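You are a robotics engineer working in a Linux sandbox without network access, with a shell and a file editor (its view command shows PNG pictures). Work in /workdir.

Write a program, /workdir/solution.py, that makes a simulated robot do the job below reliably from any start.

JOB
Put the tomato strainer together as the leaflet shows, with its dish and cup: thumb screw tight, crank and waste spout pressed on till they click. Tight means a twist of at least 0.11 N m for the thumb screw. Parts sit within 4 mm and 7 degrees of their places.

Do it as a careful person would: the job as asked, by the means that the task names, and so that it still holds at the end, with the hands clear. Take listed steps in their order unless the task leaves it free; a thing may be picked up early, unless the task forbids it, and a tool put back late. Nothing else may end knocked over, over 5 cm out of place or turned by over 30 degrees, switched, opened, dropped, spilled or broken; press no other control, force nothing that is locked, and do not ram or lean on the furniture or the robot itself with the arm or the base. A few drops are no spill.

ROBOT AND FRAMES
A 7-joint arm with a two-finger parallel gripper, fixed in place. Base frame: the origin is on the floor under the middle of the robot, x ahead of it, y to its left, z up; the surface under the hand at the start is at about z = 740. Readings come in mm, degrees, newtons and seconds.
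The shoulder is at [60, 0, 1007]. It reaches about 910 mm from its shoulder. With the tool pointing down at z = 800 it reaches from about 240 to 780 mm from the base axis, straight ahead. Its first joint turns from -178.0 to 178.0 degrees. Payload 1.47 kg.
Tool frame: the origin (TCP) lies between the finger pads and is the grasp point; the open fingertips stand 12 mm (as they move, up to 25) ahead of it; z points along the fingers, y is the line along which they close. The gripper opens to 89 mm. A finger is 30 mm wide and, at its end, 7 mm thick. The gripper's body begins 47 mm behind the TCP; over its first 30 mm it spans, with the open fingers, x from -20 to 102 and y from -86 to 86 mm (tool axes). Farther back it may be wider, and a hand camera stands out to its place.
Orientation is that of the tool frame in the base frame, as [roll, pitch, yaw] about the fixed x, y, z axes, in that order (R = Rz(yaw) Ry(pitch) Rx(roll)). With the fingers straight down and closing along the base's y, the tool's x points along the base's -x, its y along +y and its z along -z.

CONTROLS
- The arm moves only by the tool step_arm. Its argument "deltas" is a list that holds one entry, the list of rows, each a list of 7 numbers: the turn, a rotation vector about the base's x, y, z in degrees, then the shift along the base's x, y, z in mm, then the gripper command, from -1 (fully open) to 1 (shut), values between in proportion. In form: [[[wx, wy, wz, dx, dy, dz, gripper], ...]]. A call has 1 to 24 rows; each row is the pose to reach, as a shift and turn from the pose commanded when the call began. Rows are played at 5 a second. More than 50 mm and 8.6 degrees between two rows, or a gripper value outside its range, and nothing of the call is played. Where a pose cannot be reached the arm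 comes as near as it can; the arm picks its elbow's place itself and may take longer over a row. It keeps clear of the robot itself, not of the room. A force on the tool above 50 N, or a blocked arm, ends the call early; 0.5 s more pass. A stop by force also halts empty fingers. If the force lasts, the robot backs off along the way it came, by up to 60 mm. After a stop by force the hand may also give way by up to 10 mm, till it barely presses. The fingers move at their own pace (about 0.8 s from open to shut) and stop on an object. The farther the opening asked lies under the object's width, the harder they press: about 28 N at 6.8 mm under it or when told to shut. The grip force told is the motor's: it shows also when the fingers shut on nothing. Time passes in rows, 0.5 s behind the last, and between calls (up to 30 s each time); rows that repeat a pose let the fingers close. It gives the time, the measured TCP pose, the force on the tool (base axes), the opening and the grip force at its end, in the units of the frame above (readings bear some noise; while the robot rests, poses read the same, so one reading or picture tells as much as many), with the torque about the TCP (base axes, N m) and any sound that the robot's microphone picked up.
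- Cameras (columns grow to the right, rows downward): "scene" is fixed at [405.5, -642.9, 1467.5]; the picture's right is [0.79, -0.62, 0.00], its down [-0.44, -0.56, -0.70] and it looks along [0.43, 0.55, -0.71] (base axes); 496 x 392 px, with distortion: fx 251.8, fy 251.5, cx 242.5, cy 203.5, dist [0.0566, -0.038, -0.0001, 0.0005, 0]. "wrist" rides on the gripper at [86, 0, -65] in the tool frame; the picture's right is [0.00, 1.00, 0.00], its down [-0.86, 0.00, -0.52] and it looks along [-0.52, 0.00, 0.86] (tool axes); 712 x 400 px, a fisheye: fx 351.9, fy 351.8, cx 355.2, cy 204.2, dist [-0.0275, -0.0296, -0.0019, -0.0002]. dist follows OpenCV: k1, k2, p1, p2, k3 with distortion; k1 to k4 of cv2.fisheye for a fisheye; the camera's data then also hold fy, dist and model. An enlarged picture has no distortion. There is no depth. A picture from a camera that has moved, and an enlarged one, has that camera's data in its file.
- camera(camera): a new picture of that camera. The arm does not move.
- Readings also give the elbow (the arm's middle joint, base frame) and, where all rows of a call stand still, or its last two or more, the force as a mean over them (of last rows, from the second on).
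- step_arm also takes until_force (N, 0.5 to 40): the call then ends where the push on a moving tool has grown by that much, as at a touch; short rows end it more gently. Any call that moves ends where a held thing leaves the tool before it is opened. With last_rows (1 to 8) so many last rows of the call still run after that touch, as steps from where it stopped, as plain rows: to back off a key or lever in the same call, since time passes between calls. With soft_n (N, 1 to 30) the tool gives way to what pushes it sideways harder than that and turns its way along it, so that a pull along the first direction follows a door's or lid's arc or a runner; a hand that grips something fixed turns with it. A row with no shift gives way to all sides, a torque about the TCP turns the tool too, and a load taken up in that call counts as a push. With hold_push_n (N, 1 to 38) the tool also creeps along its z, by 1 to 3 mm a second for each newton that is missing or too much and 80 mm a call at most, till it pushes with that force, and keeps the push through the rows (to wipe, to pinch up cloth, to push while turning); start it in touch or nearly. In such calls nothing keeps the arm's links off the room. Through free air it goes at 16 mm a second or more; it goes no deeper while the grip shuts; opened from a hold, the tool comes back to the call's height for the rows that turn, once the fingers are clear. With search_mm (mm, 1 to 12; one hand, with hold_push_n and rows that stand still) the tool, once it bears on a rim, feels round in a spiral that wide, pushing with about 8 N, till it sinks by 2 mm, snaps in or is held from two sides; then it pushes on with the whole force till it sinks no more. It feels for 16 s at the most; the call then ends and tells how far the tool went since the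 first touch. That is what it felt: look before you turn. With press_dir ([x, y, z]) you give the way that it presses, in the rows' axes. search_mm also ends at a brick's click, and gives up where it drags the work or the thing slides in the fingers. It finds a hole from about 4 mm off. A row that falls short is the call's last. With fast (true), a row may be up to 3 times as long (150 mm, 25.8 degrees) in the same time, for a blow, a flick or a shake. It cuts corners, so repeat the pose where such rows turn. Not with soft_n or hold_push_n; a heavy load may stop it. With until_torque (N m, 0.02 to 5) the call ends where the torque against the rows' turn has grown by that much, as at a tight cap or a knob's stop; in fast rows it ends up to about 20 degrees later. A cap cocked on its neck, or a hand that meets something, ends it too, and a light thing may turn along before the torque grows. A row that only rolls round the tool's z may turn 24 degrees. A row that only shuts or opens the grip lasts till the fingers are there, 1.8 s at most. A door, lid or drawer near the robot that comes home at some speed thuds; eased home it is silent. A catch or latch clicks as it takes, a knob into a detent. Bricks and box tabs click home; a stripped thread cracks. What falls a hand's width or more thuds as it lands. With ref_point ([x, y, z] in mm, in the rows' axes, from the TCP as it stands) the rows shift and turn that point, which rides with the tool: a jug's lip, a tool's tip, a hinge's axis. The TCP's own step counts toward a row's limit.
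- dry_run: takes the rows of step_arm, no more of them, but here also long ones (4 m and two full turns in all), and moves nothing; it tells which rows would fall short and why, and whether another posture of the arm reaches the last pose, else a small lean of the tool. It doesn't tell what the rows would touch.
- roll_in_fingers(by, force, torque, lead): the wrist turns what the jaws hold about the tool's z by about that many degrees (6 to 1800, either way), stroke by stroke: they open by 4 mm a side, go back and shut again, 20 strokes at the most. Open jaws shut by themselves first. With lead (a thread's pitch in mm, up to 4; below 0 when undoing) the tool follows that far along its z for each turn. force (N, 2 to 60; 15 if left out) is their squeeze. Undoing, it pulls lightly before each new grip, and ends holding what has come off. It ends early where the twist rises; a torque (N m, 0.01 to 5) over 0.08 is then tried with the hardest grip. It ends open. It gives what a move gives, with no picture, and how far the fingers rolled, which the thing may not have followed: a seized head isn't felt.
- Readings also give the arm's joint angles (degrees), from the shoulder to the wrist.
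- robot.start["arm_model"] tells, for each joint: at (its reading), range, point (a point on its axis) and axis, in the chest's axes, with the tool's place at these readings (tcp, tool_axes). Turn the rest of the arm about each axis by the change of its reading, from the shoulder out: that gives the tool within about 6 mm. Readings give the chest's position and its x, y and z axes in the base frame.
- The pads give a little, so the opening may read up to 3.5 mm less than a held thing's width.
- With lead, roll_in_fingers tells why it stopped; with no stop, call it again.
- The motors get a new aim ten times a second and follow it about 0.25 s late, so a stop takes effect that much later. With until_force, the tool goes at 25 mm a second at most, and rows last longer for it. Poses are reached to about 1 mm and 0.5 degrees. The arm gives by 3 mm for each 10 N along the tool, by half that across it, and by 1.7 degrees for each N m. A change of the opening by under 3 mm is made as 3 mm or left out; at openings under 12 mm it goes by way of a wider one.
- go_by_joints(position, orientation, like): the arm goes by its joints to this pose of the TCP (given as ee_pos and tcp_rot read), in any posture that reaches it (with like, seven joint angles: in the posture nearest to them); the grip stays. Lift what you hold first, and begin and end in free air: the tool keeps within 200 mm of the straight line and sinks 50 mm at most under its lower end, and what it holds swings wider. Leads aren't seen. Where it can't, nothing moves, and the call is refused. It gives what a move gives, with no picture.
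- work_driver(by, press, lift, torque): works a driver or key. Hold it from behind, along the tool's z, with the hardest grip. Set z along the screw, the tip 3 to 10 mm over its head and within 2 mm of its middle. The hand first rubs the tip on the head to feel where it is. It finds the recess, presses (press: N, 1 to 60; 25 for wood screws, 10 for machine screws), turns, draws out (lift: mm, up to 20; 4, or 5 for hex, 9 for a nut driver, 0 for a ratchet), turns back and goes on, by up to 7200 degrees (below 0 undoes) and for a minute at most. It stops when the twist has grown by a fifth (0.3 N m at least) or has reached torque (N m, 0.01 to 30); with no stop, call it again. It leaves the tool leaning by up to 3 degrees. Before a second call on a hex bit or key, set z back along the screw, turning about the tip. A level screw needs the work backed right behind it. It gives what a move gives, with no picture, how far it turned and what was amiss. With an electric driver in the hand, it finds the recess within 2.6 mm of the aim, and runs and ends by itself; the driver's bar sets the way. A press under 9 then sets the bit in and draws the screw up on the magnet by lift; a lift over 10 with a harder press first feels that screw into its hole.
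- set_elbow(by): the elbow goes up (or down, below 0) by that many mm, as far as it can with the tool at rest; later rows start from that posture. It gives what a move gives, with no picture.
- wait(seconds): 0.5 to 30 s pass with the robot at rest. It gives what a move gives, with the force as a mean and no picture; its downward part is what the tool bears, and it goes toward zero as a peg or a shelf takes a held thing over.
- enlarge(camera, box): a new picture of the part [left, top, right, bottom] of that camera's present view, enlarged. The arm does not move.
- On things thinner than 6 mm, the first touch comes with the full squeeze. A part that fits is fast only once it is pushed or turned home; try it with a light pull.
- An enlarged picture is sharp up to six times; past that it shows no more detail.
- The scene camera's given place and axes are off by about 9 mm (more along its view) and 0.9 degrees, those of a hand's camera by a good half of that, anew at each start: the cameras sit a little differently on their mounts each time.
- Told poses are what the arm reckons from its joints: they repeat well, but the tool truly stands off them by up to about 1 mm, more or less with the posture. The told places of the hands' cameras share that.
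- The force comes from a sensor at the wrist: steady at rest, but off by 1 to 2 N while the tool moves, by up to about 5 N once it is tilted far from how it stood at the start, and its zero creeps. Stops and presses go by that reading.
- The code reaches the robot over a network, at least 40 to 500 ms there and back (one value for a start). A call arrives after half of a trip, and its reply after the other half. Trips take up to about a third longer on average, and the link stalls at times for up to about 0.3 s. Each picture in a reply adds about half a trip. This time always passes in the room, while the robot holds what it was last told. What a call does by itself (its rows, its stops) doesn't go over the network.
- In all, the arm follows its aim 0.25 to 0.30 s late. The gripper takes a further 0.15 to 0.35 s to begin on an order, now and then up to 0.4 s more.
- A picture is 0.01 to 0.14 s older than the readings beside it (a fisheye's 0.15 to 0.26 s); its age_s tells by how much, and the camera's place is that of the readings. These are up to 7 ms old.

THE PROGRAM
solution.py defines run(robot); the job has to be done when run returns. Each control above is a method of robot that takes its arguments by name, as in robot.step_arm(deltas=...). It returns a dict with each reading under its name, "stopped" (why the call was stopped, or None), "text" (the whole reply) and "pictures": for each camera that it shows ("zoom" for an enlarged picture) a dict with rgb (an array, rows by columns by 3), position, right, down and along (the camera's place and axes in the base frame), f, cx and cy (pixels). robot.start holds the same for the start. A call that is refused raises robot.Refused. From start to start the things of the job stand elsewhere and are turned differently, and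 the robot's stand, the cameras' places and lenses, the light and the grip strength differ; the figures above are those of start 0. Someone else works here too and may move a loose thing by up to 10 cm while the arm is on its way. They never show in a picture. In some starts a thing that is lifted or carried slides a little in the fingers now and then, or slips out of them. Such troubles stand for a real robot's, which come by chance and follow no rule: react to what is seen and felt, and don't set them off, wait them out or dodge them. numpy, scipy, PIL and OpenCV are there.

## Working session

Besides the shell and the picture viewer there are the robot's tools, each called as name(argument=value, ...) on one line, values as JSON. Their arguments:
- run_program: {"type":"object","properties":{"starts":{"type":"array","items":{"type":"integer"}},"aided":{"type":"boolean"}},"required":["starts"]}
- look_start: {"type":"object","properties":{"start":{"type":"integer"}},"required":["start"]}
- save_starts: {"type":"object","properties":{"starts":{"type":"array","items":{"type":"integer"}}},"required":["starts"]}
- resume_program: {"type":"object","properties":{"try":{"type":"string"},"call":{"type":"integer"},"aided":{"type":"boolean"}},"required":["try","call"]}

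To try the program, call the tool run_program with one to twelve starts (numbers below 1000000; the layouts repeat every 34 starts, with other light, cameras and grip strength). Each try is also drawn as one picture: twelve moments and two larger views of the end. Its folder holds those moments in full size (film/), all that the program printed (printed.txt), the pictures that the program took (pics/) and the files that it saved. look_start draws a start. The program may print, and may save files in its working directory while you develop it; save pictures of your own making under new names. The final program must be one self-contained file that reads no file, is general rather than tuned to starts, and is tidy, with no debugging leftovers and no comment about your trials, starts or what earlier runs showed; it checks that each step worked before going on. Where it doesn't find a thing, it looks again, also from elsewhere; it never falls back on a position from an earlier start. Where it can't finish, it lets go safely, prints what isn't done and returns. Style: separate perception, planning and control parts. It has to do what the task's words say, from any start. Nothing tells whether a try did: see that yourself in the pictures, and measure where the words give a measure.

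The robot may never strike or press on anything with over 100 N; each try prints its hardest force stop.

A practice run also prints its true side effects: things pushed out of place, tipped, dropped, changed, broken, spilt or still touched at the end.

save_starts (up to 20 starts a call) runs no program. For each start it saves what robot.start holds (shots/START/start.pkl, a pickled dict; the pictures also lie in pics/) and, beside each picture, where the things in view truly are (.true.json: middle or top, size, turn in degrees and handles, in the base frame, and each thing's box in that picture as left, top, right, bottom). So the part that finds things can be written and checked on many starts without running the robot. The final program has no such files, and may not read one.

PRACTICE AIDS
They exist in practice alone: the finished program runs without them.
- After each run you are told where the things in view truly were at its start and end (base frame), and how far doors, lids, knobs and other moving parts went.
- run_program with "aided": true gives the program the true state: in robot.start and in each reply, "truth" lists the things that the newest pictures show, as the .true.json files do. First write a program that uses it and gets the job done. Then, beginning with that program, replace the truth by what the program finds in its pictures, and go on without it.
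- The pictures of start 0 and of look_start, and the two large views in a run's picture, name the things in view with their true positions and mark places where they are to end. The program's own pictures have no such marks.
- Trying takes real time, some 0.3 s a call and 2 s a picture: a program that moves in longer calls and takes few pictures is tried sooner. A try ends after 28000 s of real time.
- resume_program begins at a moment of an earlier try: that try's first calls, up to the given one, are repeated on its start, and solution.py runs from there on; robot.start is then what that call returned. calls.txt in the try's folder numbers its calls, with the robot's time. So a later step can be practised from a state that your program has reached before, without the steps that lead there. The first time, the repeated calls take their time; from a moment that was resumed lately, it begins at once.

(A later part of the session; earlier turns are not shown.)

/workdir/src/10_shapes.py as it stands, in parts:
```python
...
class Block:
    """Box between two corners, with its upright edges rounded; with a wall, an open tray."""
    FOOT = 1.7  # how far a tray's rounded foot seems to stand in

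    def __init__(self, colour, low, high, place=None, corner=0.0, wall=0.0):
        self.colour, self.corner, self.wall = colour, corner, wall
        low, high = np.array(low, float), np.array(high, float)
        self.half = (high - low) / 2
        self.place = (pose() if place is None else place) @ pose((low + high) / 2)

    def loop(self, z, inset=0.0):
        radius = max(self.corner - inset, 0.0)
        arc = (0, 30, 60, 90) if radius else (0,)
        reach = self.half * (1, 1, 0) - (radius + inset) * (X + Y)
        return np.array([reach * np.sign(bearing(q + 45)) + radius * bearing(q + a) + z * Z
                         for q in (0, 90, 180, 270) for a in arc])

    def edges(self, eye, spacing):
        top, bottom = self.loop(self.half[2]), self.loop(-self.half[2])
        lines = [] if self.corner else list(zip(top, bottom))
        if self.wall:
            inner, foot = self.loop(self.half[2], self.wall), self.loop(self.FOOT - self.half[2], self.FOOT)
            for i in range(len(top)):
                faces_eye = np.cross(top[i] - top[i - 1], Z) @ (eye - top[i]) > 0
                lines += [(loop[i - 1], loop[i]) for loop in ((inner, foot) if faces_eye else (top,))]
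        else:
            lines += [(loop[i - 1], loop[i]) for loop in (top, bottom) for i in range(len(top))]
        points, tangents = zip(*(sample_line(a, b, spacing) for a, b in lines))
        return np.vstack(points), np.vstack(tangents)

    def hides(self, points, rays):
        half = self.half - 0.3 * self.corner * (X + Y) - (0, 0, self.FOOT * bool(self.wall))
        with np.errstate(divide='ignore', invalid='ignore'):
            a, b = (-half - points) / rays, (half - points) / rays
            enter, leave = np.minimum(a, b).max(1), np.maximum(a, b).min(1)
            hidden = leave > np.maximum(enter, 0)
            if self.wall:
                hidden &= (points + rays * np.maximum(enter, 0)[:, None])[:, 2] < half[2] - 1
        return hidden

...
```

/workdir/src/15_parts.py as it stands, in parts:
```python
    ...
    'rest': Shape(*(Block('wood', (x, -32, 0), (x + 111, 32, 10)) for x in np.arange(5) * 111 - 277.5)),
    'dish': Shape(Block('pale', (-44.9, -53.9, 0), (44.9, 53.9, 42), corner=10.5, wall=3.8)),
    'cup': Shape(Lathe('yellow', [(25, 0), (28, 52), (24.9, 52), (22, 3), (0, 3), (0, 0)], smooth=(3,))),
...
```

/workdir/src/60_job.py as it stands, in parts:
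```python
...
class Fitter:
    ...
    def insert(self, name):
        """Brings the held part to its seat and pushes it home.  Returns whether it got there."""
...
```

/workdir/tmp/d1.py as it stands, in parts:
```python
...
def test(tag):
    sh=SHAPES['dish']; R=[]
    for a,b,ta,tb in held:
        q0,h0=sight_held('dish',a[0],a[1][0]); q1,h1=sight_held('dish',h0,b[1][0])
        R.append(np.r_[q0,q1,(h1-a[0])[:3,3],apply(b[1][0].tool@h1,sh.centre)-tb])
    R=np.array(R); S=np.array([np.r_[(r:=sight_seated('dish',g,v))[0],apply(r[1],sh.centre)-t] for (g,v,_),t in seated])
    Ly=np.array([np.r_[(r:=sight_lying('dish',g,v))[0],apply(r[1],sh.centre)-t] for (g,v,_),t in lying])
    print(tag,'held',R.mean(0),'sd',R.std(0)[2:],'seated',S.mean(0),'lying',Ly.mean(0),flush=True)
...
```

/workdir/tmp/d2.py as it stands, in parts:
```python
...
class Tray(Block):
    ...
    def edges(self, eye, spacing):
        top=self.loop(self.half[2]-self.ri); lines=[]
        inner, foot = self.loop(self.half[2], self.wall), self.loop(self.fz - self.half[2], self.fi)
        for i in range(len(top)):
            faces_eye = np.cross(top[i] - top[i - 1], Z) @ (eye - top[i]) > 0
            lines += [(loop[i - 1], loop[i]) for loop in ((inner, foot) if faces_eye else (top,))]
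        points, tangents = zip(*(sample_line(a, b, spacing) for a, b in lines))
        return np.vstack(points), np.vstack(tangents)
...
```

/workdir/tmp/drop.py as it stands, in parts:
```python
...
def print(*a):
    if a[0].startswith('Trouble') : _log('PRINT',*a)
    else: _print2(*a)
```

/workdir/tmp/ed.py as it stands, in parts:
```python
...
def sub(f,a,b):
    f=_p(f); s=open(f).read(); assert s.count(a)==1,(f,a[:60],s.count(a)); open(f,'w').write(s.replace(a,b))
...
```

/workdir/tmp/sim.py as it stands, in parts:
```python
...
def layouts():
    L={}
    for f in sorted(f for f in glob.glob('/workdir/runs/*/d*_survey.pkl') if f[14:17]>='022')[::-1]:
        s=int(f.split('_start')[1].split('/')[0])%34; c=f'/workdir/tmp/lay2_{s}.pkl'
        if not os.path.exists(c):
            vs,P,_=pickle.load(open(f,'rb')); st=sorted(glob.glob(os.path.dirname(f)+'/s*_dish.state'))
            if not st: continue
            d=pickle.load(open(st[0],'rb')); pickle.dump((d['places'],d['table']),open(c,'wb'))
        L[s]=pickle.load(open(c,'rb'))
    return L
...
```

```bash
cd /workdir && cat src/17_arm.py src/18_steps.py src/20_view.py
```

```text
# =============================================================================
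# Models: the arm and its hand
# =============================================================================

SHOULDER = np.array([60.0, 0.0, 1007.0])
UPPER_ARM = np.array([52.5, 0.0, 293.0])
FOREARM = np.array([-77.5, 0.0, 342.5])
WRIST_TO_TCP = np.array([-76.0, 0.0, 247.0])
JOINT_RANGE = np.array([[-175, 175], [-116, 118], [-175, 175], [-3, 181], [-175, 175], [-95, 178], [-175, 175]])
FULL_OPENING = 88.8


def about(axis, radians):
    """A stack of rotations about one axis."""
    return Rotation.from_rotvec(np.multiply.outer(np.atleast_1d(radians), axis)).as_matrix()


def elbow_and_wrist(joints):
    q = np.radians(np.atleast_2d(joints)).T
    upper = about(Z, q[0]) @ about(Y, q[1]) @ about(Z, q[2])
    elbow = SHOULDER + upper @ UPPER_ARM
    return elbow, elbow + upper @ about(Y, q[3]) @ FOREARM


def arm_chain(joints):
    """The tool's pose, and each joint's axis with a point on it."""
    T, axes, points = pose(SHOULDER), [], []
    links = (0 * Z, 0 * Z, UPPER_ARM, FOREARM, 0 * Z, WRIST_TO_TCP, 0 * Z)
    for axis, angle, link in zip((Z, Y, Z, Y, Z, Y, Z), joints, links):
        axes.append(T[:3, :3] @ axis)
        points.append(T[:3, 3])
        T = T @ pose(axes=rot(axis * angle)) @ pose(link)
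    return T * (-1, -1, 1, 1), np.array(axes), np.array(points)


def tool_pose(joints):
    return arm_chain(joints)[0]


def followed(joints, tool):
    """The joint angles with which the arm goes on from those to a near tool pose; None where it can't."""
    for _ in range(8):
        T, axes, points = arm_chain(joints)
        if is_near(T, tool, 1, 0.7):
            return joints
        J = np.hstack([np.radians(np.cross(axes, T[:3, 3] - points)), 3 * axes]).T
        error = np.r_[(tool - T)[:3, 3], 3 * rotvec(tool[:3, :3] @ T[:3, :3].T)]
        joints = np.clip(joints + J.T @ np.linalg.solve(J @ J.T + 0.02 * np.eye(6), error), *JOINT_RANGE.T)
    return None


def postures(tool, margin=4.0):
    """All joint angles that reach a tool pose, one for each step of the last joint."""
    q7 = np.radians(np.arange(-172.0, 173.0, 4.0))
    hand = tool[:3, :3] @ about(Z, -q7 - np.pi)
    span = tool[:3, 3] - hand @ WRIST_TO_TCP - SHOULDER
    a, b = norm(UPPER_ARM), norm(FOREARM)
    cosine = ((span ** 2).sum(1) - a * a - b * b) / (2 * a * b)
    q4 = np.arccos(np.clip(cosine, -1, 1)) + np.arctan2(*UPPER_ARM[::2]) - np.arctan2(*FOREARM[::2])
    in_forearm = about(Y, -q4) @ UPPER_ARM + FOREARM
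    in_hand = np.einsum('nji,nj->ni', hand, span)
    ratio = in_forearm[:, 2] / np.hypot(in_hand[:, 0], in_hand[:, 2])
    solvable = (np.abs(cosine) < 0.985) & (np.abs(ratio) < 1)
    found = []
    for side in (1, -1):
        q6 = side * np.arccos(np.clip(ratio, -1, 1)) - np.arctan2(in_hand[:, 0], in_hand[:, 2])
        between = np.einsum('nij,nj->ni', about(Y, q6), in_hand)
        q5 = np.arctan2(in_forearm[:, 1], in_forearm[:, 0]) - np.arctan2(between[:, 1], between[:, 0])
        upper = hand @ about(Y, -q6) @ about(Z, -q5) @ about(Y, -q4)
        for lean in (1, -1):
            q1 = np.arctan2(lean * upper[:, 1, 2], lean * upper[:, 0, 2])
            q2 = lean * np.arccos(np.clip(upper[:, 2, 2], -1, 1))
            q3 = np.arctan2(lean * upper[:, 2, 1], -lean * upper[:, 2, 0])
            found.append(np.column_stack([q1, q2, q3, q4, q5, q6, q7])[solvable])
    q = np.degrees(np.vstack(found))
    q[:, [0, 2, 4]] = wrapped(q[:, [0, 2, 4]])
    q[:, 5] = wrapped(q[:, 5] - 40) + 40
    return q[np.all((q > JOINT_RANGE[:, 0] + margin) & (q < JOINT_RANGE[:, 1] - margin), axis=1)]


def awkwardness(joints):
    """Small for a posture with the elbow up, the wrist bent but not flipped, and the joints away from their ends."""
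    joints = np.atleast_2d(joints)
    elbow, wrist = elbow_and_wrist(joints)
    side = unit(np.cross(Z, wrist - SHOULDER))
    up = unit(np.cross(wrist - SHOULDER, side))
    swivel = np.degrees(np.arctan2(((elbow - SHOULDER) * side).sum(1), ((elbow - SHOULDER) * up).sum(1)))
    room = np.minimum(joints - JOINT_RANGE[:, 0], JOINT_RANGE[:, 1] - joints)
    return (np.abs(swivel) + np.maximum(25 - room, 0).sum(1) + np.maximum(60 - joints[:, 3], 0)
            + 0.3 * np.abs(joints[:, 2]) + 0.15 * np.abs(joints[:, 4]) + 0.5 * np.maximum(25 - np.abs(joints[:, 5]), 0))


def is_cramped(joints):
    """Whether a joint is near the end of its range."""
    margin = np.array([15, 15, 15, 13, 20, 40, 15])
    return bool(np.any((joints < JOINT_RANGE[:, 0] + margin) | (joints > JOINT_RANGE[:, 1] - margin)))


def best_posture(tool):
    """The handiest joint angles for a tool pose, or None where it is out of reach."""
    found = postures(tool)
    if len(found) == 0:
        return None
    cost = awkwardness(found)
    return found[cost.argmin()] if cost.min() < 90 else None


def fingertip(opening):
    """How far the fingertips stand ahead of the TCP."""
    return float(np.sqrt(53.0 ** 2 - (opening / 2 - 10.5) ** 2)) - 28.5


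def hand_shape(opening):
    tip, gap = fingertip(opening), opening / 2
    solids = [Block('pale', (-27, -54, -80), (27, 54, -47), corner=15)]
    for side in (pose(), pose(axes=rot(Z * 180))):
        solids += [Block('black', (-15.6, gap - 0.2, tip - 41), (15.6, gap + 6.3, tip), side),
                   Block('black', (-8, gap + 6, tip - 41), (8, gap + 13, tip - 9), side),
                   Block('black', (-14, gap, tip - 56), (14, gap + 20, tip - 38), side),
                   Block('black', (-14, gap, tip - 62), (14, gap + 32, tip - 51), side),
                   Block('black', (-13, gap, tip - 90), (13, 54 + 0.72 * gap, tip - 59), side)]
    return Shape(*solids)


BACK_OF_HAND = Shape(Block('pale', (-38, -54, -165), (38, 54, -80), corner=25),
                     Block('pale', (-58, -15, -125), (-35, 15, -82)),
                     Block('black', (36, -12, -135), (100, 12, -95)),
                     Block('black', (75, -20, -106), (116, 20, -62)),
                     rod('pale', (45, -290), (45, -165))).skin(16)


@lru_cache(None)
def hand_skin(opening):
    hand = hand_shape(opening)
    return np.vstack([hand.points, hand.skin(8), BACK_OF_HAND])


def tool_axes(facing, lean=0.0, towards=None):
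    """Fingers down with the camera's side facing that heading, then swung up towards a heading."""
    towards = facing if towards is None else towards
    return rot(bearing(towards - 90) * lean) @ axes_from(-Z, bearing(facing))


# =============================================================================
# Models: how the parts are held, and where they go
# =============================================================================

class Grip:
    """The tool's pose in a part's frame, with the fingers closed on a point of it.

    The fingers close along one direction and reach past the point along another (approach); pitch
    swings the hand about the first, and the point then lies to the leading corner of the pads, by
    aside at the most.  squeeze is the opening asked for when holding, and slack how much wider than
    the part the fingers come.  A makeshift grip serves only to lay the part out anew.  The hand comes
    and goes upright, or if aslant, along its fingers.
    """
    HALF_PAD = 15.0

    def __init__(self, point, closing, approach, width, reach, pitch, cost, slack,
                 squeeze=0, aside=15, makeshift=False, aslant=False):
        self.approach, self.width, self.squeeze, self.makeshift, self.aslant = approach, width, squeeze, makeshift, aslant
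        self.opening, self.release = width + slack, width + min(slack, 14)
        self.cost = cost + 0.25 * abs(pitch) + 5 * (20 - slack)
        z = rot(closing * pitch) @ approach
        x = np.cross(closing, z)
        aside = np.clip(self.HALF_PAD - 0.7 * reach, 0, aside) * min(abs(pitch) / 30, 1)
        depth = (reach - (self.HALF_PAD - aside) * abs(x @ approach)) / (z @ approach)
        self.tool = pose(point + z * (depth - fingertip(width)) - x * aside * np.sign(x @ approach), axes_from(z, x))

    def drawn_back(self, tool, far):
        return shifted(tool, far * (-tool[:3, 2] if self.aslant else Z))


def grips(point, closing, approach, width, reach, pitches, costs=(0, 0), **more):
    """Grips for some pitches, with the camera on the one side and on the other."""
    return [Grip(np.array(point, float), side * closing, approach, width, reach, side * pitch, cost, slack, **more)
            for slack in (20, 9) for pitch in pitches for side, cost in zip((1, -1), costs)]


def across(station, width, reach, pitches, costs=(0, 0), **more):
    """Grips across a round part.  A pitch swings the hand to its +z; the first cost is for the camera there."""
    return grips((0, 0, station), Y, -X, width, reach, [-pitch for pitch in pitches], costs, **more)


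def from_end(station, end, width, reach, pitches, cost=0, **more):
    """Grips across a round part from its +z or -z end."""
    return grips((0, 0, station), Y, -end * Z, width, reach, pitches, (cost, cost), **more)


def last_resort(width, *points, turns=(90,)):
    """Shallow grips from many sides, round axes along z through the points, for a part that has fallen into a corner."""
    return [grip for point, turn in product(points, turns) for approach in (bearing(turn + 90), Z, -Z)
            for grip in grips(point, bearing(turn), approach, width, 4.5, (0, 20, -20, 40, -40), (60, 60),
                              squeeze=width - 5, makeshift=True, aslant=True)]


GRIPS = {
    'dish': (grips((0, 52, 32), Y, -Z, 3.8, 14, (0, 20, -20, 40, -40))
             + grips((43, 0, 32), X, -Z, 3.8, 14, (0, 20, -20, 40, -40), (5, 5))),
    'cup': (from_end(47, 1, 55, 18, (0, 20, 40, 55)) + across(30, 53, 14, (0, 30, -30, -50), (40, 40))
            + from_end(10, -1, 51, 10, (30, 50), 40)),
    'auger': (across(170, 30, 12, (0, 20, 35), (0, 60)) + across(170, 30, 12, (-25, 50), (50, 70))
              + across(95, 37, 12, (0, 30, -30), makeshift=True) + across(25, 10, 6, (0, -30), (60, 60), makeshift=True)),
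    'screen': (across(62, 38, 10, (0, 20, 35), (0, 60)) + across(80, 34, 10, (0, 45, 60, -30), (50, 70))
               + across(15, 49.5, 10, (0, -30, -50), makeshift=True) + last_resort(26, Z * 102)),
    'screw': (across(31, 24.5, 10, (45, 30, 22, 15), (70, 0)) + across(31, 24.5, 10, (0, -12, -22, -32, -45, -60), (20, 0))
              + grips((0, 0, 19), Z, -X, 38, 10, (0, 22, -22, 30, -30, 40, -40), makeshift=True)
              + across(3, 5.6, 6, (0, -20, -35), (30, 30), makeshift=True)
              + from_end(28, -1, 24.5, 8, (55, 62), aside=7, makeshift=True) + last_resort(24.5, Z * 31)),
    'bushing': (across(27.5, 31, 4.5, (0,), (0, 60), squeeze=28.5)
                + from_end(16, 1, 31, 5.5, (60, 45, 30), 30, squeeze=28.5)
                + across(15, 31, 9, (0, 30, -30, -45, -60), squeeze=27, makeshift=True)
                + from_end(12, -1, 31, 7.5, (0, 30, 45, 55, 62), squeeze=27, aside=7, makeshift=True)
                + from_end(17, 1, 31, 12, (0, 30, 45), squeeze=27, makeshift=True) + last_resort(32, Z * 15)),
    'crank': [grip for side in (1, -1)
              for grip in grips((35, 0, 21.6), side * Z, side * -Y, 6.7, 6.5, (0, 12, -12, 25, -25, 40, -40), (0, 25))
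              + grips((68, 0, 48), X, side * -Y, 22, 7, (0, 30, -30), makeshift=True)
              + grips((0, 0, 1), X, side * -Y, 22, 7, (0,), (30, 30), makeshift=True)] + last_resort(22, (68, 0, 58), Z * 8, turns=range(0, 360, 30)),
    'spout': across(27, 36, 8, (0,), (0, 30)) + across(30, 36, 12, (25, 45, 60, -25, -45, -60), (10, 30)) + last_resort(36, Z * 8, Z * 42),
    'hopper': (grips((56, 0, 80), X, -Z, 5, 10, (0, 20, -20, 35, -35, 50, -50))
               + from_end(8, -1, 36, 6, (0, 56, 62, 68), aside=5, makeshift=True)),
    'plunger': (from_end(120, 1, 31.5, 12, (0, 20, 35, 50)) + across(120, 31.5, 11, (30, 0, -30), (20, 20))
                + across(70, 22, 8, (0, 30, -30, 50, -50), makeshift=True) + last_resort(27, Z * 8) + last_resort(31.5, Z * 121)),
}


class Seat:
    """A part's place in the stand's frame, and the way there.

    out: the direction from which it comes; legs: (distance from its place, mm a row), the first
    being where it is still free; push: the force (N) at which it is taken to have met something;
    borne: where along its z the seat bears it.
    """

    def __init__(self, home, out, legs, push, borne=15.0, snaps=False):
        self.home, self.out, self.legs, self.push, self.snaps = home, out, legs, push, snaps
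        self.lead, self.borne = legs[0][0], Z * borne


def on_axis(x, direction):
    return pose((x, 0, AXIS_HEIGHT), axes_from(direction, -Z))


# In the leaflet's order.
SEATS = {
    'dish': Seat(pose((124, 0, 14)), Z, ((45, 0), (10, 4), (-3, 1.5)), 4),
    'cup': Seat(pose((212, 0, 14)), Z, ((50, 0), (12, 4), (-3, 1.5)), 4),
    'auger': Seat(on_axis(-72, X), X, ((160, 0), (90, 5), (70, 2), (8, 5), (-4, 1.2)), 12, borne=110),
    'screen': Seat(on_axis(50, X), X, ((118, 0), (32, 5), (15, 1.2), (-5, 1.2)), 12),
    'screw': Seat(pose((BOSS_X, 0, BOSS_TOP - 10)), Z, ((45, 0), (15, 4), (-2, 0.8)), 8),
    'bushing': Seat(on_axis(-31, -X), -X, ((48, 0), (32, 1.5), (12, 3), (-3, 1)), 9),
    'crank': Seat(on_axis(-53, -X), -X, ((27, 0), (13, 1.5), (5, 2), (-4, 1)), 9, snaps=True),
    'spout': Seat(on_axis(149, X), X, ((22, 0), (-4, 1.2)), 12, snaps=True),
    'hopper': Seat(pose((0, 0, THROAT_TOP - 15)), Z, ((45, 0), (20, 4), (-3, 1.2)), 6),
    'plunger': Seat(pose((0, 0, THROAT_TOP - 17)), Z, ((115, 0), (34, 5), (20, 1.5), (7, 3), (-3, 1.2)), 5, borne=40),
}
SCREW_TRAVEL, SCREW_PITCH, SCREW_TWIST = 6.0, 1.0, 0.2
SCREEN_DROOP, SCREEN_TURN = 2.5, 12.0


# =============================================================================
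# Perception: pictures, and fitting shapes to their edges
# =============================================================================

class View:
    """A picture of the hand's camera.  mount: the camera in the tool frame; covers: what may hide things."""

    def __init__(self, picture, tool, mount, covers=()):
        self.rgb = np.ascontiguousarray(picture['rgb'])
        self.camera = tool @ mount
        self.focal = np.array([picture['f'], picture.get('fy', picture['f'])])
        self.middle = np.array([picture['cx'], picture['cy']])
        self.fisheye = np.array(picture['dist']) if picture.get('model') == 'fisheye' else None
        self.tool = tool
        self.covers = list(covers)
        self.size = np.array(self.rgb.shape[1::-1])
        lab = cv2.cvtColor(self.rgb.astype(np.float32) / 255, cv2.COLOR_RGB2Lab)
        self.lab = cv2.GaussianBlur(lab * np.float32((1, 1.6, 1.6)), (0, 0), 0.7)

    def shrunk(self, times):
        """An enlarged picture with fewer pixels."""
        cx, cy = (self.middle + 0.5) / times - 0.5
        rgb = cv2.resize(self.rgb, None, fx=1 / times, fy=1 / times, interpolation=cv2.INTER_AREA)
        picture = {'rgb': rgb, 'f': self.focal[0] / times, 'fy': self.focal[1] / times, 'cx': cx, 'cy': cy}
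        return View(picture, self.tool, inverse(self.tool) @ self.camera, self.covers)

    @property
    def eye(self):
        return self.camera[:3, 3]

    def bend(self, angle):
        return angle * (1 + sum(k * angle ** (2 * i + 2) for i, k in enumerate(self.fisheye)))

    def project(self, points):
        c = apply(inverse(self.camera), np.atleast_2d(points))
        if self.fisheye is None:
            scale = 1 / np.maximum(c[:, 2], 1e-3)
        else:
            r = np.maximum(np.hypot(c[:, 0], c[:, 1]), 1e-9)
            angle = np.arctan2(r, c[:, 2])
            scale = np.where(angle < 1.3, self.bend(angle), angle) / r
        return self.middle + self.focal * c[:, :2] * scale[:, None]

    def rays(self, pixels):
        xy = (np.atleast_2d(pixels) - self.middle) / self.focal
        if self.fisheye is not None:
            angles = np.linspace(0, 1.3, 200)
            r = np.maximum(np.linalg.norm(xy, axis=1), 1e-9)
            xy = xy * (np.tan(np.interp(r, self.bend(angles), angles)) / r)[:, None]
        return unit(np.column_stack([xy, np.ones(len(xy))])) @ self.camera[:3, :3].T

    def at_height(self, pixels, z):
        """Where the rays of the pixels meet the level z."""
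        rays = self.rays(pixels)
        return self.eye + rays * ((z - self.eye[2]) / np.minimum(rays[:, 2], -1e-3))[:, None]

    def holds(self, pixels, margin=0):
        return np.all((pixels >= margin) & (pixels <= self.size - 1 - margin), axis=1)

    def scale_at(self, point):
        """Pixels to the mm."""
        return self.focal[0] / norm(point - self.eye)


class Matches:
    """The picture's edges that lie nearest to a shape's, within reach (mm)."""
    FAINT, CLEAR = 0.7, 3.0

    def __init__(self, view, shape, T, reach):
        self.view = view
        scale = view.scale_at(apply(T, shape.centre))
        points, tangents = shape.edges(T, view.eye, max(7 / scale, shape.radius / 50))
        pixels = view.project(points)
        along = view.project(points + 0.1 * tangents) - pixels
        keep = view.holds(pixels, 4) & (np.linalg.norm(along, axis=1) > 0.025 * scale)
        self.in_picture = int(keep.sum())
        for cover, place in view.covers:
            if cover is not shape:
                keep[keep] = ~cover.hides(place, points[keep], view.eye)
        self.points = apply(inverse(T), points[keep])
        self.count = int(keep.sum())
        along = unit(along[keep])
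        self.normals = along[:, ::-1] * (-1, 1)
        self.span = max(reach * scale, 2.0)
        self.targets, self.weights = pixels[keep], np.zeros(self.count)
        if self.count:
            self.search(along)

    def search(self, along):
        step = max(self.span / 20, 0.5)
        offsets = np.arange(-int(self.span / step) - 4, int(self.span / step) + 5) * step
        line = self.targets[:, None] + offsets[:, None] * self.normals[:, None]
        profile = np.mean([cv2.remap(self.view.lab, np.float32(line + k * along[:, None]), None, cv2.INTER_LINEAR,
                                     borderMode=cv2.BORDER_REPLICATE) for k in (-3, -1, 1, 3)], axis=0)
        slope = gaussian_filter1d(profile, 1.3, axis=1, order=1, mode='nearest')
        strength = np.linalg.norm(slope, axis=2) / min(step, 1.0)
        before, here, after = strength[:, :-2], strength[:, 1:-1], strength[:, 2:]
        peaks = (here >= before) & (here > after) & (here > self.FAINT) & (np.abs(offsets[1:-1]) <= self.span)
        score = peaks * np.sqrt(here) * np.exp(-(offsets[1:-1] / self.span) ** 2)
        pick = np.arange(self.count), score.argmax(1)
        a, b, c = before[pick], here[pick], after[pick]
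        found = offsets[1:-1][pick[1]] + step * np.clip(0.5 * (c - a) / np.maximum(2 * b - a - c, 1e-6), -1, 1)
        self.targets = self.targets + found[:, None] * self.normals
        self.weights = peaks[pick] * np.minimum(b / self.CLEAR, 1.0)

    def errors(self, T):
        return ((self.view.project(apply(T, self.points)) - self.targets) * self.normals).sum(1)

    def linearised(self, T):
        """Points, errors (pixels), the errors' gradients by the points, and robust weights."""
        points, errors = apply(T, self.points), self.errors(T)
        gradients = np.column_stack([(self.errors(shifted(T, 0.05 * axis)) - errors) / 0.05 for axis in (X, Y, Z)])
        return points, errors, gradients, self.weights / (1 + (errors / max(self.span / 5, 0.7)) ** 2) ** 1.5


def motion_columns(points, gradients, frame):
    """How errors change as the points shift along (mm) and turn about (degrees) a frame's axes."""
    turning = np.cross(points - frame[:3, 3], gradients) * np.pi / 180
    return np.hstack([gradients @ frame[:3, :3], turning @ frame[:3, :3]])


def motion(six):
    return pose(six[:3], rot(six[3:]))


EDGE_NOISE = 2.5  # pixels; generous, since the errors of neighbouring points go together


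def fit_pose(shape, guess, views, spread, frame=None, reaches=(4, 2, 1, 0.5)):
    """Refines a pose.  spread: how far the guess may be off along and about the frame's axes."""
    if frame is None:
        frame = pose(apply(guess, shape.centre))
    six, T = np.zeros(6), guess
    prior = np.diag(1 / np.square(spread))
    for reach in reaches:
        matches = [Matches(view, shape, T, reach) for view in views]
        for _ in range(4):
            H, g = prior.copy(), prior @ six
            for match in matches:
                points, errors, gradients, weights = match.linearised(T)
                J = motion_columns(points, gradients, frame @ pose(six[:3]))
                H += J.T @ (J * weights[:, None]) / EDGE_NOISE ** 2
                g += J.T @ (weights * errors) / EDGE_NOISE ** 2
            six = six - np.linalg.solve(H, g)
            T = frame @ motion(six) @ inverse(frame) @ guess
    return T


def agreement(shape, T, views):
    """Share of the shape's visible edges that the pictures show at their place; each may be shifted a little.

    An edge counts the more, the fewer others tell the same about the pose.  What is all but hidden counts little.
    """
    hits, columns, in_picture = [], [], 0
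    for view in views:
        here = fit_pose(shape, T, [view], (0.3, 0.3, 0.3, 0.01, 0.01, 0.01), reaches=(1.2, 0.6)) if len(views) > 1 else T
        match = Matches(view, shape, here, 2 * shape.exact_to)
        points, errors, gradients, _ = match.linearised(here)
        hits.append(match.weights * (np.abs(errors) < max(match.span / 2, 1.2)))
        columns.append(motion_columns(points, gradients, pose(apply(here, shape.centre))))
        in_picture += match.in_picture
    hits, J = np.concatenate(hits), np.vstack(columns)
    weights = (J @ np.linalg.inv(J.T @ J + np.eye(6)) * J).sum(1) + 6 / max(len(hits), 1)
    return hits @ weights / max(weights.sum(), 1) * min(len(hits) / max(0.2 * in_picture, 30), 1)


def fit_stand_and_mount(seen, mount, views):
    """Fits the stand's pose and the camera's seat on the hand to views, given where each view shows the stand."""
    spread = [50, 50, 0.6, 0.06, 0.06, 20] + [6, 6, 6, 1, 1, 1] + [0.35, 0.35, 0.35, 0.04, 0.04, 0.04] * len(views)
    prior, state = np.diag(1 / np.square(spread)), np.zeros(len(spread))
    T = stand = pose((*seen[0][:2, 3], TABLE), rot(Z * heading(seen[0][:3, 0])))
    for first in (True, False, False):
        matches = [Matches(view, STAND, place if first else T, 0.8) for view, place in zip(views, seen)]
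        for _ in range(3):
            H, g = prior.copy(), prior @ state
            for i, match in enumerate(matches):
                points, errors, gradients, weights = match.linearised(T)
                weights = match.weights if first else weights
                J = np.zeros((len(points), len(state)))
                J[:, :6] = motion_columns(points, gradients, T)
                J[:, 6:12] = J[:, 12 + 6 * i:18 + 6 * i] = -motion_columns(points, gradients, match.view.camera)
                H += J.T @ (J * weights[:, None]) / EDGE_NOISE ** 2
                g += J.T @ (weights * errors) / EDGE_NOISE ** 2
            state = state - np.linalg.solve(H, g)
            T, seat = stand @ motion(state[:6]), mount @ motion(state[6:12])
            for i, view in enumerate(views):
                view.camera = view.tool @ seat @ motion(state[12 + 6 * i:18 + 6 * i])
    return T, seat
```

```bash
cd /workdir && cat src/40_arm.py src/45_eyes.py src/50_hand.py; cat tmp/d1.py; cat tmp/ed.py
```

```text
# =============================================================================
# Control: the arm
# =============================================================================

class Arm:
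    """Moves the tool, and keeps the newest readings and what has been heard."""
    ROWS = 24

    def __init__(self, robot):
        self.robot, self.reading = robot, robot.start
        self.opening = FULL_OPENING
        self.heard = ''

    def note(self, reply):
        self.reading = reply
        self.heard += ' '.join(line for line in reply['text'].splitlines() if 'heard' in line)
        return reply['stopped']

    @property
    def tool(self):
        axes = Rotation.from_euler('xyz', self.reading['tcp_rot'], degrees=True).as_matrix()
        return pose(self.reading['ee_pos'], axes)

    @property
    def joints(self):
        return np.array(self.reading['joint angles'], float)

    @property
    def gap(self):
        return float(self.reading['finger_gap'])

    @property
    def force(self):
        return np.array(self.reading['ft_force'], float)

    @property
    def is_holding(self):
        return self.gap > 1.2 and self.reading['finger_force'] > 1.2

    @property
    def heard_click(self):
        return 'snap' in self.heard or 'click' in self.heard

    def rest(self, seconds=0.5):
        self.note(self.robot.wait(seconds=seconds))

    def follow(self, poses, **options):
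        """Goes through the poses, five a second.  Returns why it stopped early, or None."""
        command = float(np.clip(1 - 2 * self.opening / FULL_OPENING, -1, 1))
        before = self.force
        for first in range(0, len(poses), self.ROWS):
            if norm(self.force - before) > options.get('until_force', np.inf):
                return 'the push has grown'
            start = self.tool
            rows = [[*rotvec(T[:3, :3] @ start[:3, :3].T), *(T[:3, 3] - start[:3, 3]), command]
                    for T in poses[first:first + self.ROWS]]
            stopped = self.note(self.robot.step_arm(deltas=[np.round(rows, 4).tolist()], **options))
            if stopped:
                return stopped
        return None

    def move(self, *targets, stride=30.0, **options):
        return self.follow(path_through([self.tool, *targets], stride), **options)

    def shift(self, shift, stride=20.0, **options):
        return self.move(shifted(self.tool, shift), stride=stride, **options)

    def settle(self, *targets):
        """Goes to a near pose as exactly as the arm can, and comes to rest."""
        return self.follow(path_through([self.tool, *targets], 15) + [targets[-1]] * 2)

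    def swing(self, target, joints):
        return self.note(self.robot.go_by_joints(position=target[:3, 3].tolist(),
                                                 orientation=roll_pitch_yaw(target[:3, :3]), like=joints.tolist()))

    def grip(self, opening):
        self.opening = opening
        if self.follow([self.tool] * 3):
            self.follow([self.tool] * 3)

    def roll(self, degrees, torque, pitch):
        """Screws in what lies between the fingers.  Returns why it stopped, or None; it ends open."""
        stopped = self.note(self.robot.roll_in_fingers(by=degrees, force=15, torque=torque, lead=pitch))
        self.opening = max(self.gap, 36)
        return stopped


# =============================================================================
# Control: the hand's camera
# =============================================================================

class Eyes:
    """Takes pictures with the hand's camera."""
    FIELD = (75, 0), (635, 400)  # the part of the fisheye's picture that enlarges well

    def __init__(self, arm, room):
        self.arm, self.room = arm, room
        self.lens = arm.robot.start['pictures']['wrist']
        told = pose(self.lens['position'], axes_from(self.lens['along'], self.lens['right']))
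        self.told_mount = self.mount = inverse(arm.tool) @ told
        self.tone = None

    def lens_here(self):
        return View(self.lens, self.arm.tool, self.mount)

    def sees(self, points):
        pixels = self.lens_here().project(points)
        return np.all(pixels == np.clip(pixels, *self.FIELD), axis=1).mean() > 0.8

    def view(self, picture):
        axes = axes_from(picture['along'], picture['right']) @ self.told_mount[:3, :3].T
        tool = pose(self.arm.tool[:3, 3], axes)
        return View(picture, tool, self.mount, [(hand_shape(self.arm.gap), tool)])

    def tell_colours(self, views):
        if self.tone is None:
            self.tone = table_tone(views)
        for view in views:
            view.colours = colour_map(view, self.tone, view.covers[0][0])
        return views

    def wide(self):
        self.arm.rest()
        return self.view(self.arm.robot.camera(camera='wrist')['pictures']['wrist'])

    def close(self, name, points, margin=14.0):
        """An enlarged picture of some points of a thing, with a margin (mm) round them."""
        self.arm.rest()
        lens = self.lens_here()
        pixels = np.clip(lens.project(points), *self.FIELD)
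        half = np.maximum(np.ptp(pixels, axis=0) / 2 + margin * lens.scale_at(points.mean(0)), 60)
        middle = (pixels.min(0) + pixels.max(0)) / 2
        box = np.clip([middle - half, middle + half], *self.FIELD).round().astype(int).ravel().tolist()
        view = self.view(self.arm.robot.enlarge(camera='wrist', box=box)['pictures']['zoom'])
        things = {other: T for other, T in self.room.places.items() if other in SEATS or other == 'stand'}
        if self.room.load:
            things[self.room.load[0]] = view.tool @ self.room.load[1]
        sample = points[::len(points) // 150 + 1]
        view.covers += [(SHAPES[other], T) for other, T in things.items()
                        if other != name and SHAPES[other].hides(T, sample, view.eye).any()]
        return view


# =============================================================================
# Control: getting about, and finding things
# =============================================================================

class Mishap(Exception):
    """Something went wrong that another try may put right."""


class Missing(Mishap):
    """A part isn't where it was thought to be; last is that pose."""

    def __init__(self, what, last):
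        super().__init__(what)
        self.last = last


class Slipped(Missing):
    """A part has left the fingers."""


class Lost(Mishap):
    """A part is nowhere to be seen."""


class Hemmed(Mishap):
    """A part can't be gripped as long as another lies where it does."""

    def __init__(self, name, other):
        super().__init__(f'the {other} keeps the hand from the {name}')
        self.other = other


class Scout:
    """Takes the hand about the table, and keeps the room's places true."""
    SURVEY = ((600, -280), (550, -30), (640, 200), (560, 460))
    FARTHER = ((430, 130), (760, 330), (480, 620), (430, -330), (740, -60), (720, 560), (640, -470))
    FIXTURES = ('stand', 'leaflet', 'rest', 'block')
    BY_SIZE = ('hopper', 'dish', 'cup', 'auger', 'screen', 'plunger', 'spout', 'crank', 'bushing', 'screw')
    AGREED = 0.47

    def __init__(self, arm, room):
        self.arm, self.room = arm, room
        self.eyes, self.planner = Eyes(arm, room), Planner(room)
        self.chance = np.random.default_rng(0)

    def check_load(self):
        if self.room.load and not self.arm.is_holding:
            name, held = self.room.load
            self.room.load = None
            raise Slipped(f'the {name} slipped out of the fingers', self.arm.tool @ held)

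    def go(self, goal):
        """Goes to a tool pose by a clear way; with a load, if it can, by straight lines."""
        arm, room = self.arm, self.room
        if goal is None or best_posture(goal) is None:
            raise Mishap('no pose of the hand is in reach and clear')
        if not room.load and abs(arm.gap - arm.opening) > 4:
            arm.grip(arm.opening)
        manners = (Router.line, Router.curve, Router.swing)[::1 if room.load else -1]
        for strain, manner in product((45, 60, np.inf), manners):
            legs = Router(room, arm.tool, arm.joints, goal, arm.gap, self.chance).way(manner, strain)
            with suppress(arm.robot.Refused):
                if legs and all(self.go_along(*leg) for leg in legs):
                    return
        raise Mishap('the arm finds no way')

    def go_along(self, poses, joints, by_joints):
        """Goes one leg of a way.  Returns whether the arm has arrived as foreseen."""
        arm, target = self.arm, poses[-1]
        stopped = arm.swing(target, joints) if by_joints else arm.move(*poses)
        self.check_load()
        if stopped:
            raise Mishap(f'the arm was stopped on its way: {stopped}')
        return is_near(arm.tool, target, 6, 4) and np.abs(arm.joints - joints).max() < 30

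    def face(self, target, distance, facing=None, lean=31.0):
        self.go(self.planner.vantage(self.eyes.mount, target, distance, facing, lean))

    def overlook(self, spot, distance=460):
        self.face(np.array([*spot[:2], TABLE]), distance, facing=heading(spot) / 3)
        return self.eyes.wide()

    def survey(self):
        """Finds the stand, the parts and the things that are in the way."""
        places = self.room.places
        views = []
        for count, spot in enumerate(self.SURVEY + self.FARTHER, 1):
            views.append(self.overlook(spot))
            if count >= len(self.SURVEY):
                self.spot_all(('stand',), self.eyes.tell_colours(views))
            if 'stand' in places:
                break
        else:
            raise Mishap('the strainer\'s stand is not to be seen')
        self.spot_all(self.FIXTURES[1:] + ('hopper', 'dish', 'cup', 'plunger'), views)
        self.calibrate()
        for view in views:
            view.camera = view.tool @ self.eyes.mount
        self.room.table = table_outline(views)
        self.spot_all(self.FIXTURES[1:] + self.BY_SIZE, views)

    def spot_all(self, names, views):
        """Notes the rough places of things that lie as they were laid out."""
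        for name in names:
            found = Search(name, views, self.room.places).candidates(
                attitudes(name)[:1], lambda point: name in self.FIXTURES or (
                    self.room.is_over('rest', point, 10) if name in CRADLED else self.room.may_lie_at(point)))
            if found and found[0][0] > 0.1:
                self.room.places[name] = found[0][1]
                if name in CRADLED:
                    self.lay_along_rest(name)

    def lay_along_rest(self, name):
        """A cradled part lies along the drying rest, the way round that it goes in."""
        places = self.room.places
        along = places['rest'][:3, 0]
        along = along * np.sign(along @ (places['stand'] @ SEATS[name].home)[:3, 2])
        places[name] = turned(places[name], Z * (heading(along) - heading(places[name][:3, 2])), self.room.centre(name))

    def calibrate(self):
        """Measures the stand's place, and the camera's seat on the hand, from several sides."""
        stand, views, seen = self.room.places['stand'], [], []
        ahead = heading(stand[:3, 1])
        for target, distance, facing, lean in (((-10, 0, 110), 260, 90, 10), ((20, 0, 120), 230, 0, 0),
                                               ((90, 0, 30), 400, 0, 31), ((30, 0, 120), 260, 0, 55),
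                                               ((50, 0, 110), 250, -90, 0)):
            self.face(apply(stand, target), distance, ahead + facing, lean)
            points = STAND.points if distance > 300 else STAND.points[STAND.points[:, 0] < 100]
            view = self.eyes.close('stand', apply(stand, points))
            rough = Search('stand', self.eyes.tell_colours([view]), {}).climb(stand)[1]
            seen.append(fit_pose(STAND, rough, [view], (6, 6, 6, 1, 1, 2), reaches=(6, 4, 2, 1)))
            views.append(view)
        self.room.places['stand'], self.eyes.mount = fit_stand_and_mount(seen, self.eyes.mount, views)

    def stand_from_here(self, near):
        """The stand's pose as this posture of the arm has it, seen round a point."""
        stand = self.room.places['stand']
        points = apply(stand, part_skin('stand'))
        distances = np.linalg.norm(points - near, axis=1)
        view = self.eyes.close('stand', points[distances < distances.min() + 70])
        T = fit_pose(STAND, stand, [view], (0.8, 0.8, 0.8, 0.03, 0.03, 0.05), pose(near), reaches=(2, 1, 0.6))
        return T if agreement(STAND, T, [view]) > 0.55 else stand

    def sees(self, name):
        return self.eyes.sees(apply(self.room.places[name], SHAPES[name].points))

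    def picture_of(self, name, place=None):
        place = self.room.places[name] if place is None else place
        return self.eyes.close(name, apply(place, SHAPES[name].points))

    def inspect(self, name):
        """Measures the place of a loose part that is in view."""
        view = self.picture_of(name)
        quality, T = sight_lying(name, self.room.places[name], [view])
        if quality < self.AGREED + 0.15:
            rough = Search(name, self.eyes.tell_colours([view]), self.room.places).climb(self.room.places[name])[1]
            quality, T = best_first([(quality, T), sight_lying(name, rough, [view])])[0]
        if quality < self.AGREED:
            raise Missing(f'the {name} is not where it was', self.room.places[name])
        self.room.places[name] = T

    def inspect_load(self):
        """Measures how the part sits in the fingers.  Returns how well the picture agrees, or 0 if it doesn't."""
        name, held = self.room.load
        view = self.picture_of(name, self.arm.tool @ held)
        self.check_load()
        quality, held = sight_held(name, held, view)
        if quality < self.AGREED:
            return 0.0
        self.room.load = name, held
        return quality

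    def search(self, name, last, likely):
        """Looks for a lost part: at some likely poses, then round the last one, then all over the table."""
        room, near = self.room, apply(last, SHAPES[name].centre)
        self.arm.opening = FULL_OPENING
        self.arm.rest(1.5)
        if likely and self.confirm(name, likely[0], likely):
            return
        for spot in [near] + sorted(self.SURVEY + self.FARTHER, key=lambda spot: norm(near[:2] - spot)):
            with suppress(Mishap):
                search = Search(name, self.eyes.tell_colours([self.overlook(spot, 400)]), room.places)
                tried = []
                for score, T in search.candidates(attitudes(name), room.may_lie_at):
                    centre = apply(T, SHAPES[name].centre)
                    if score > 0.15 and len(tried) < 2 and all(norm(centre - other) > 50 for other in tried):
                        tried.append(centre)
                        if self.confirm(name, T, likely):
                            return
        raise Lost(f'the {name} is not to be seen')

    def confirm(self, name, rough, likely):
        """Looks at a place from three sides, and notes the part's pose if it is there."""
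        shape, views = SHAPES[name], []
        centre = apply(rough, shape.centre)
        with self.room.supposing(name, rough):
            for side in (-90, 0, 90):
                with suppress(Mishap):
                    self.face(centre, 150 + 1.3 * shape.radius, heading(centre) + side, 0)
                    views.append(self.eyes.close(name, apply(rough, shape.points), margin=30))
        if views:
            search = Search(name, self.eyes.tell_colours([view.shrunk(3) for view in views]), self.room.places)
            quality, T = sight_anyhow(name, search.guesses_round(rough, attitudes(name)) + likely, views)
            if quality > self.AGREED + 0.08 and search.score(T) > (-0.1 if MARKS[name][0] in ('pale', 'black') else 0.3):
                self.room.places[name] = T
        return name in self.room.places


from dev import *
import re
def truth(f):
    run,call=os.path.dirname(f),int(os.path.basename(f)[1:5])
    for l in open(run+'/log.txt'):
        if l.startswith(f'[{call} ') and 'dish q=' in l and '(true' in l: return np.array(eval(re.search(r'true (\[.*?\])',l).group(1)))
held=[]; 
for run in sorted(glob.glob('/workdir/runs/0[34][0-9]_start*')):
    fs=sorted(glob.glob(run+'/d00*_held_dish.pkl'))
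    if len(fs)>=2 and run[14:17] in('037','040'): held.append((dump(fs[0]),dump(fs[1]),truth(fs[0]),truth(fs[1])))
seated=[(dump(f),truth(f)) for f in sorted(glob.glob('/workdir/runs/0[34][70]_start*/d00*_seated_dish.pkl'))]
lying=[(dump(f),truth(f)) for f in sorted(glob.glob('/workdir/runs/0[34][70]_start*/d00*_lying_dish.pkl'))]
pickle.dump((held,seated,lying),open('/tmp/dish.pkl','wb')) if 0 else None
def test(tag):
    sh=SHAPES['dish']; R=[]
    for a,b,ta,tb in held:
        q0,h0=sight_held('dish',a[0],a[1][0]); q1,h1=sight_held('dish',h0,b[1][0])
        R.append(np.r_[q0,q1,(h1-a[0])[:3,3],apply(b[1][0].tool@h1,sh.centre)-tb])
    R=np.array(R); S=np.array([np.r_[(r:=sight_seated('dish',g,v))[0],apply(r[1],sh.centre)-t] for (g,v,_),t in seated])
    Ly=np.array([np.r_[(r:=sight_lying('dish',g,v))[0],apply(r[1],sh.centre)-t] for (g,v,_),t in lying])
    print(tag,'held',R.mean(0),'sd',R.std(0)[2:],'seated',S.mean(0),'lying',Ly.mean(0),flush=True)
if __name__=='__main__':
  for foot in (1.7,2.3,2.9):
    Block.FOOT=foot; test(foot)
def _p(f): return '/workdir/'+('src/' if f[0].isdigit() else '')+f+('' if '.' in f else '.py')
def sub(f,a,b):
    f=_p(f); s=open(f).read(); assert s.count(a)==1,(f,a[:60],s.count(a)); open(f,'w').write(s.replace(a,b))
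def between(f,a,b,new):
    f=_p(f); s=open(f).read(); i=s.index(a); j=s.index(b,i+1) if b else len(s); open(f,'w').write(s[:i]+new+s[j:])
```

```bash
cd /workdir && cp -r src src_bak28 && cd tmp && cat > /tmp/e1.py <<'EOF'
import sys; sys.path.insert(0,'/workdir/tmp')
from ed import *
sub('10_shapes',"    FOOT = 1.7  # how far a tray's rounded foot seems to stand in\n","    FOOT, RIM = 5.0, 0.6  # a tray is rounded: its outline is that far above its bottom, and below its top\n")
sub('10_shapes',"""            inner, foot = self.loop(self.half[2], self.wall), self.loop(self.FOOT - self.half[2], self.FOOT)
""","""            inner, foot = self.loop(self.half[2], self.wall), self.loop(self.FOOT - self.half[2], self.RIM)
""")
sub('10_shapes',"((inner, foot) if faces_eye else (top,))]","((inner, foot) if faces_eye else (top - Z * self.RIM,))]")
sub('10_shapes',"(0, 0, self.FOOT * bool(self.wall))","Z * self.wall / 2")
sub('15_parts',"Block('pale', (-44.9, -53.9, 0), (44.9, 53.9, 42), corner=10.5, wall=3.8)","Block('pale', (-45, -54.1, 0), (45, 54.1, 42.1), corner=11.75, wall=3.3)")
EOF
cat > /tmp/t1.py <<'EOF'
import sys; sys.path.insert(0,'/workdir/tmp')
from d1 import *
print(len(held),len(seated),len(lying))
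test('now')
EOF
OMP_NUM_THREADS=1 python3 /tmp/t1.py; python3 /tmp/e1.py; OMP_NUM_THREADS=1 python3 /tmp/t1.py
```

```text
14 13 15
now held [ 0.77  0.79 -1.62  0.16  1.73  0.25  0.06 -1.62] sd [0.47 0.69 1.43 0.32 0.68 0.72] seated [ 0.91  0.4  -0.88 -0.53] lying [ 0.87  0.46 -0.26 -0.29]
14 13 15
now held [ 0.83  0.86 -0.83  0.09  0.38  0.28 -0.45 -0.2 ] sd [0.34 0.41 0.28 0.61 0.51 1.24] seated [ 0.95  0.23 -0.61 -0.25] lying [ 0.97  0.08 -0.3  -0.15]
```

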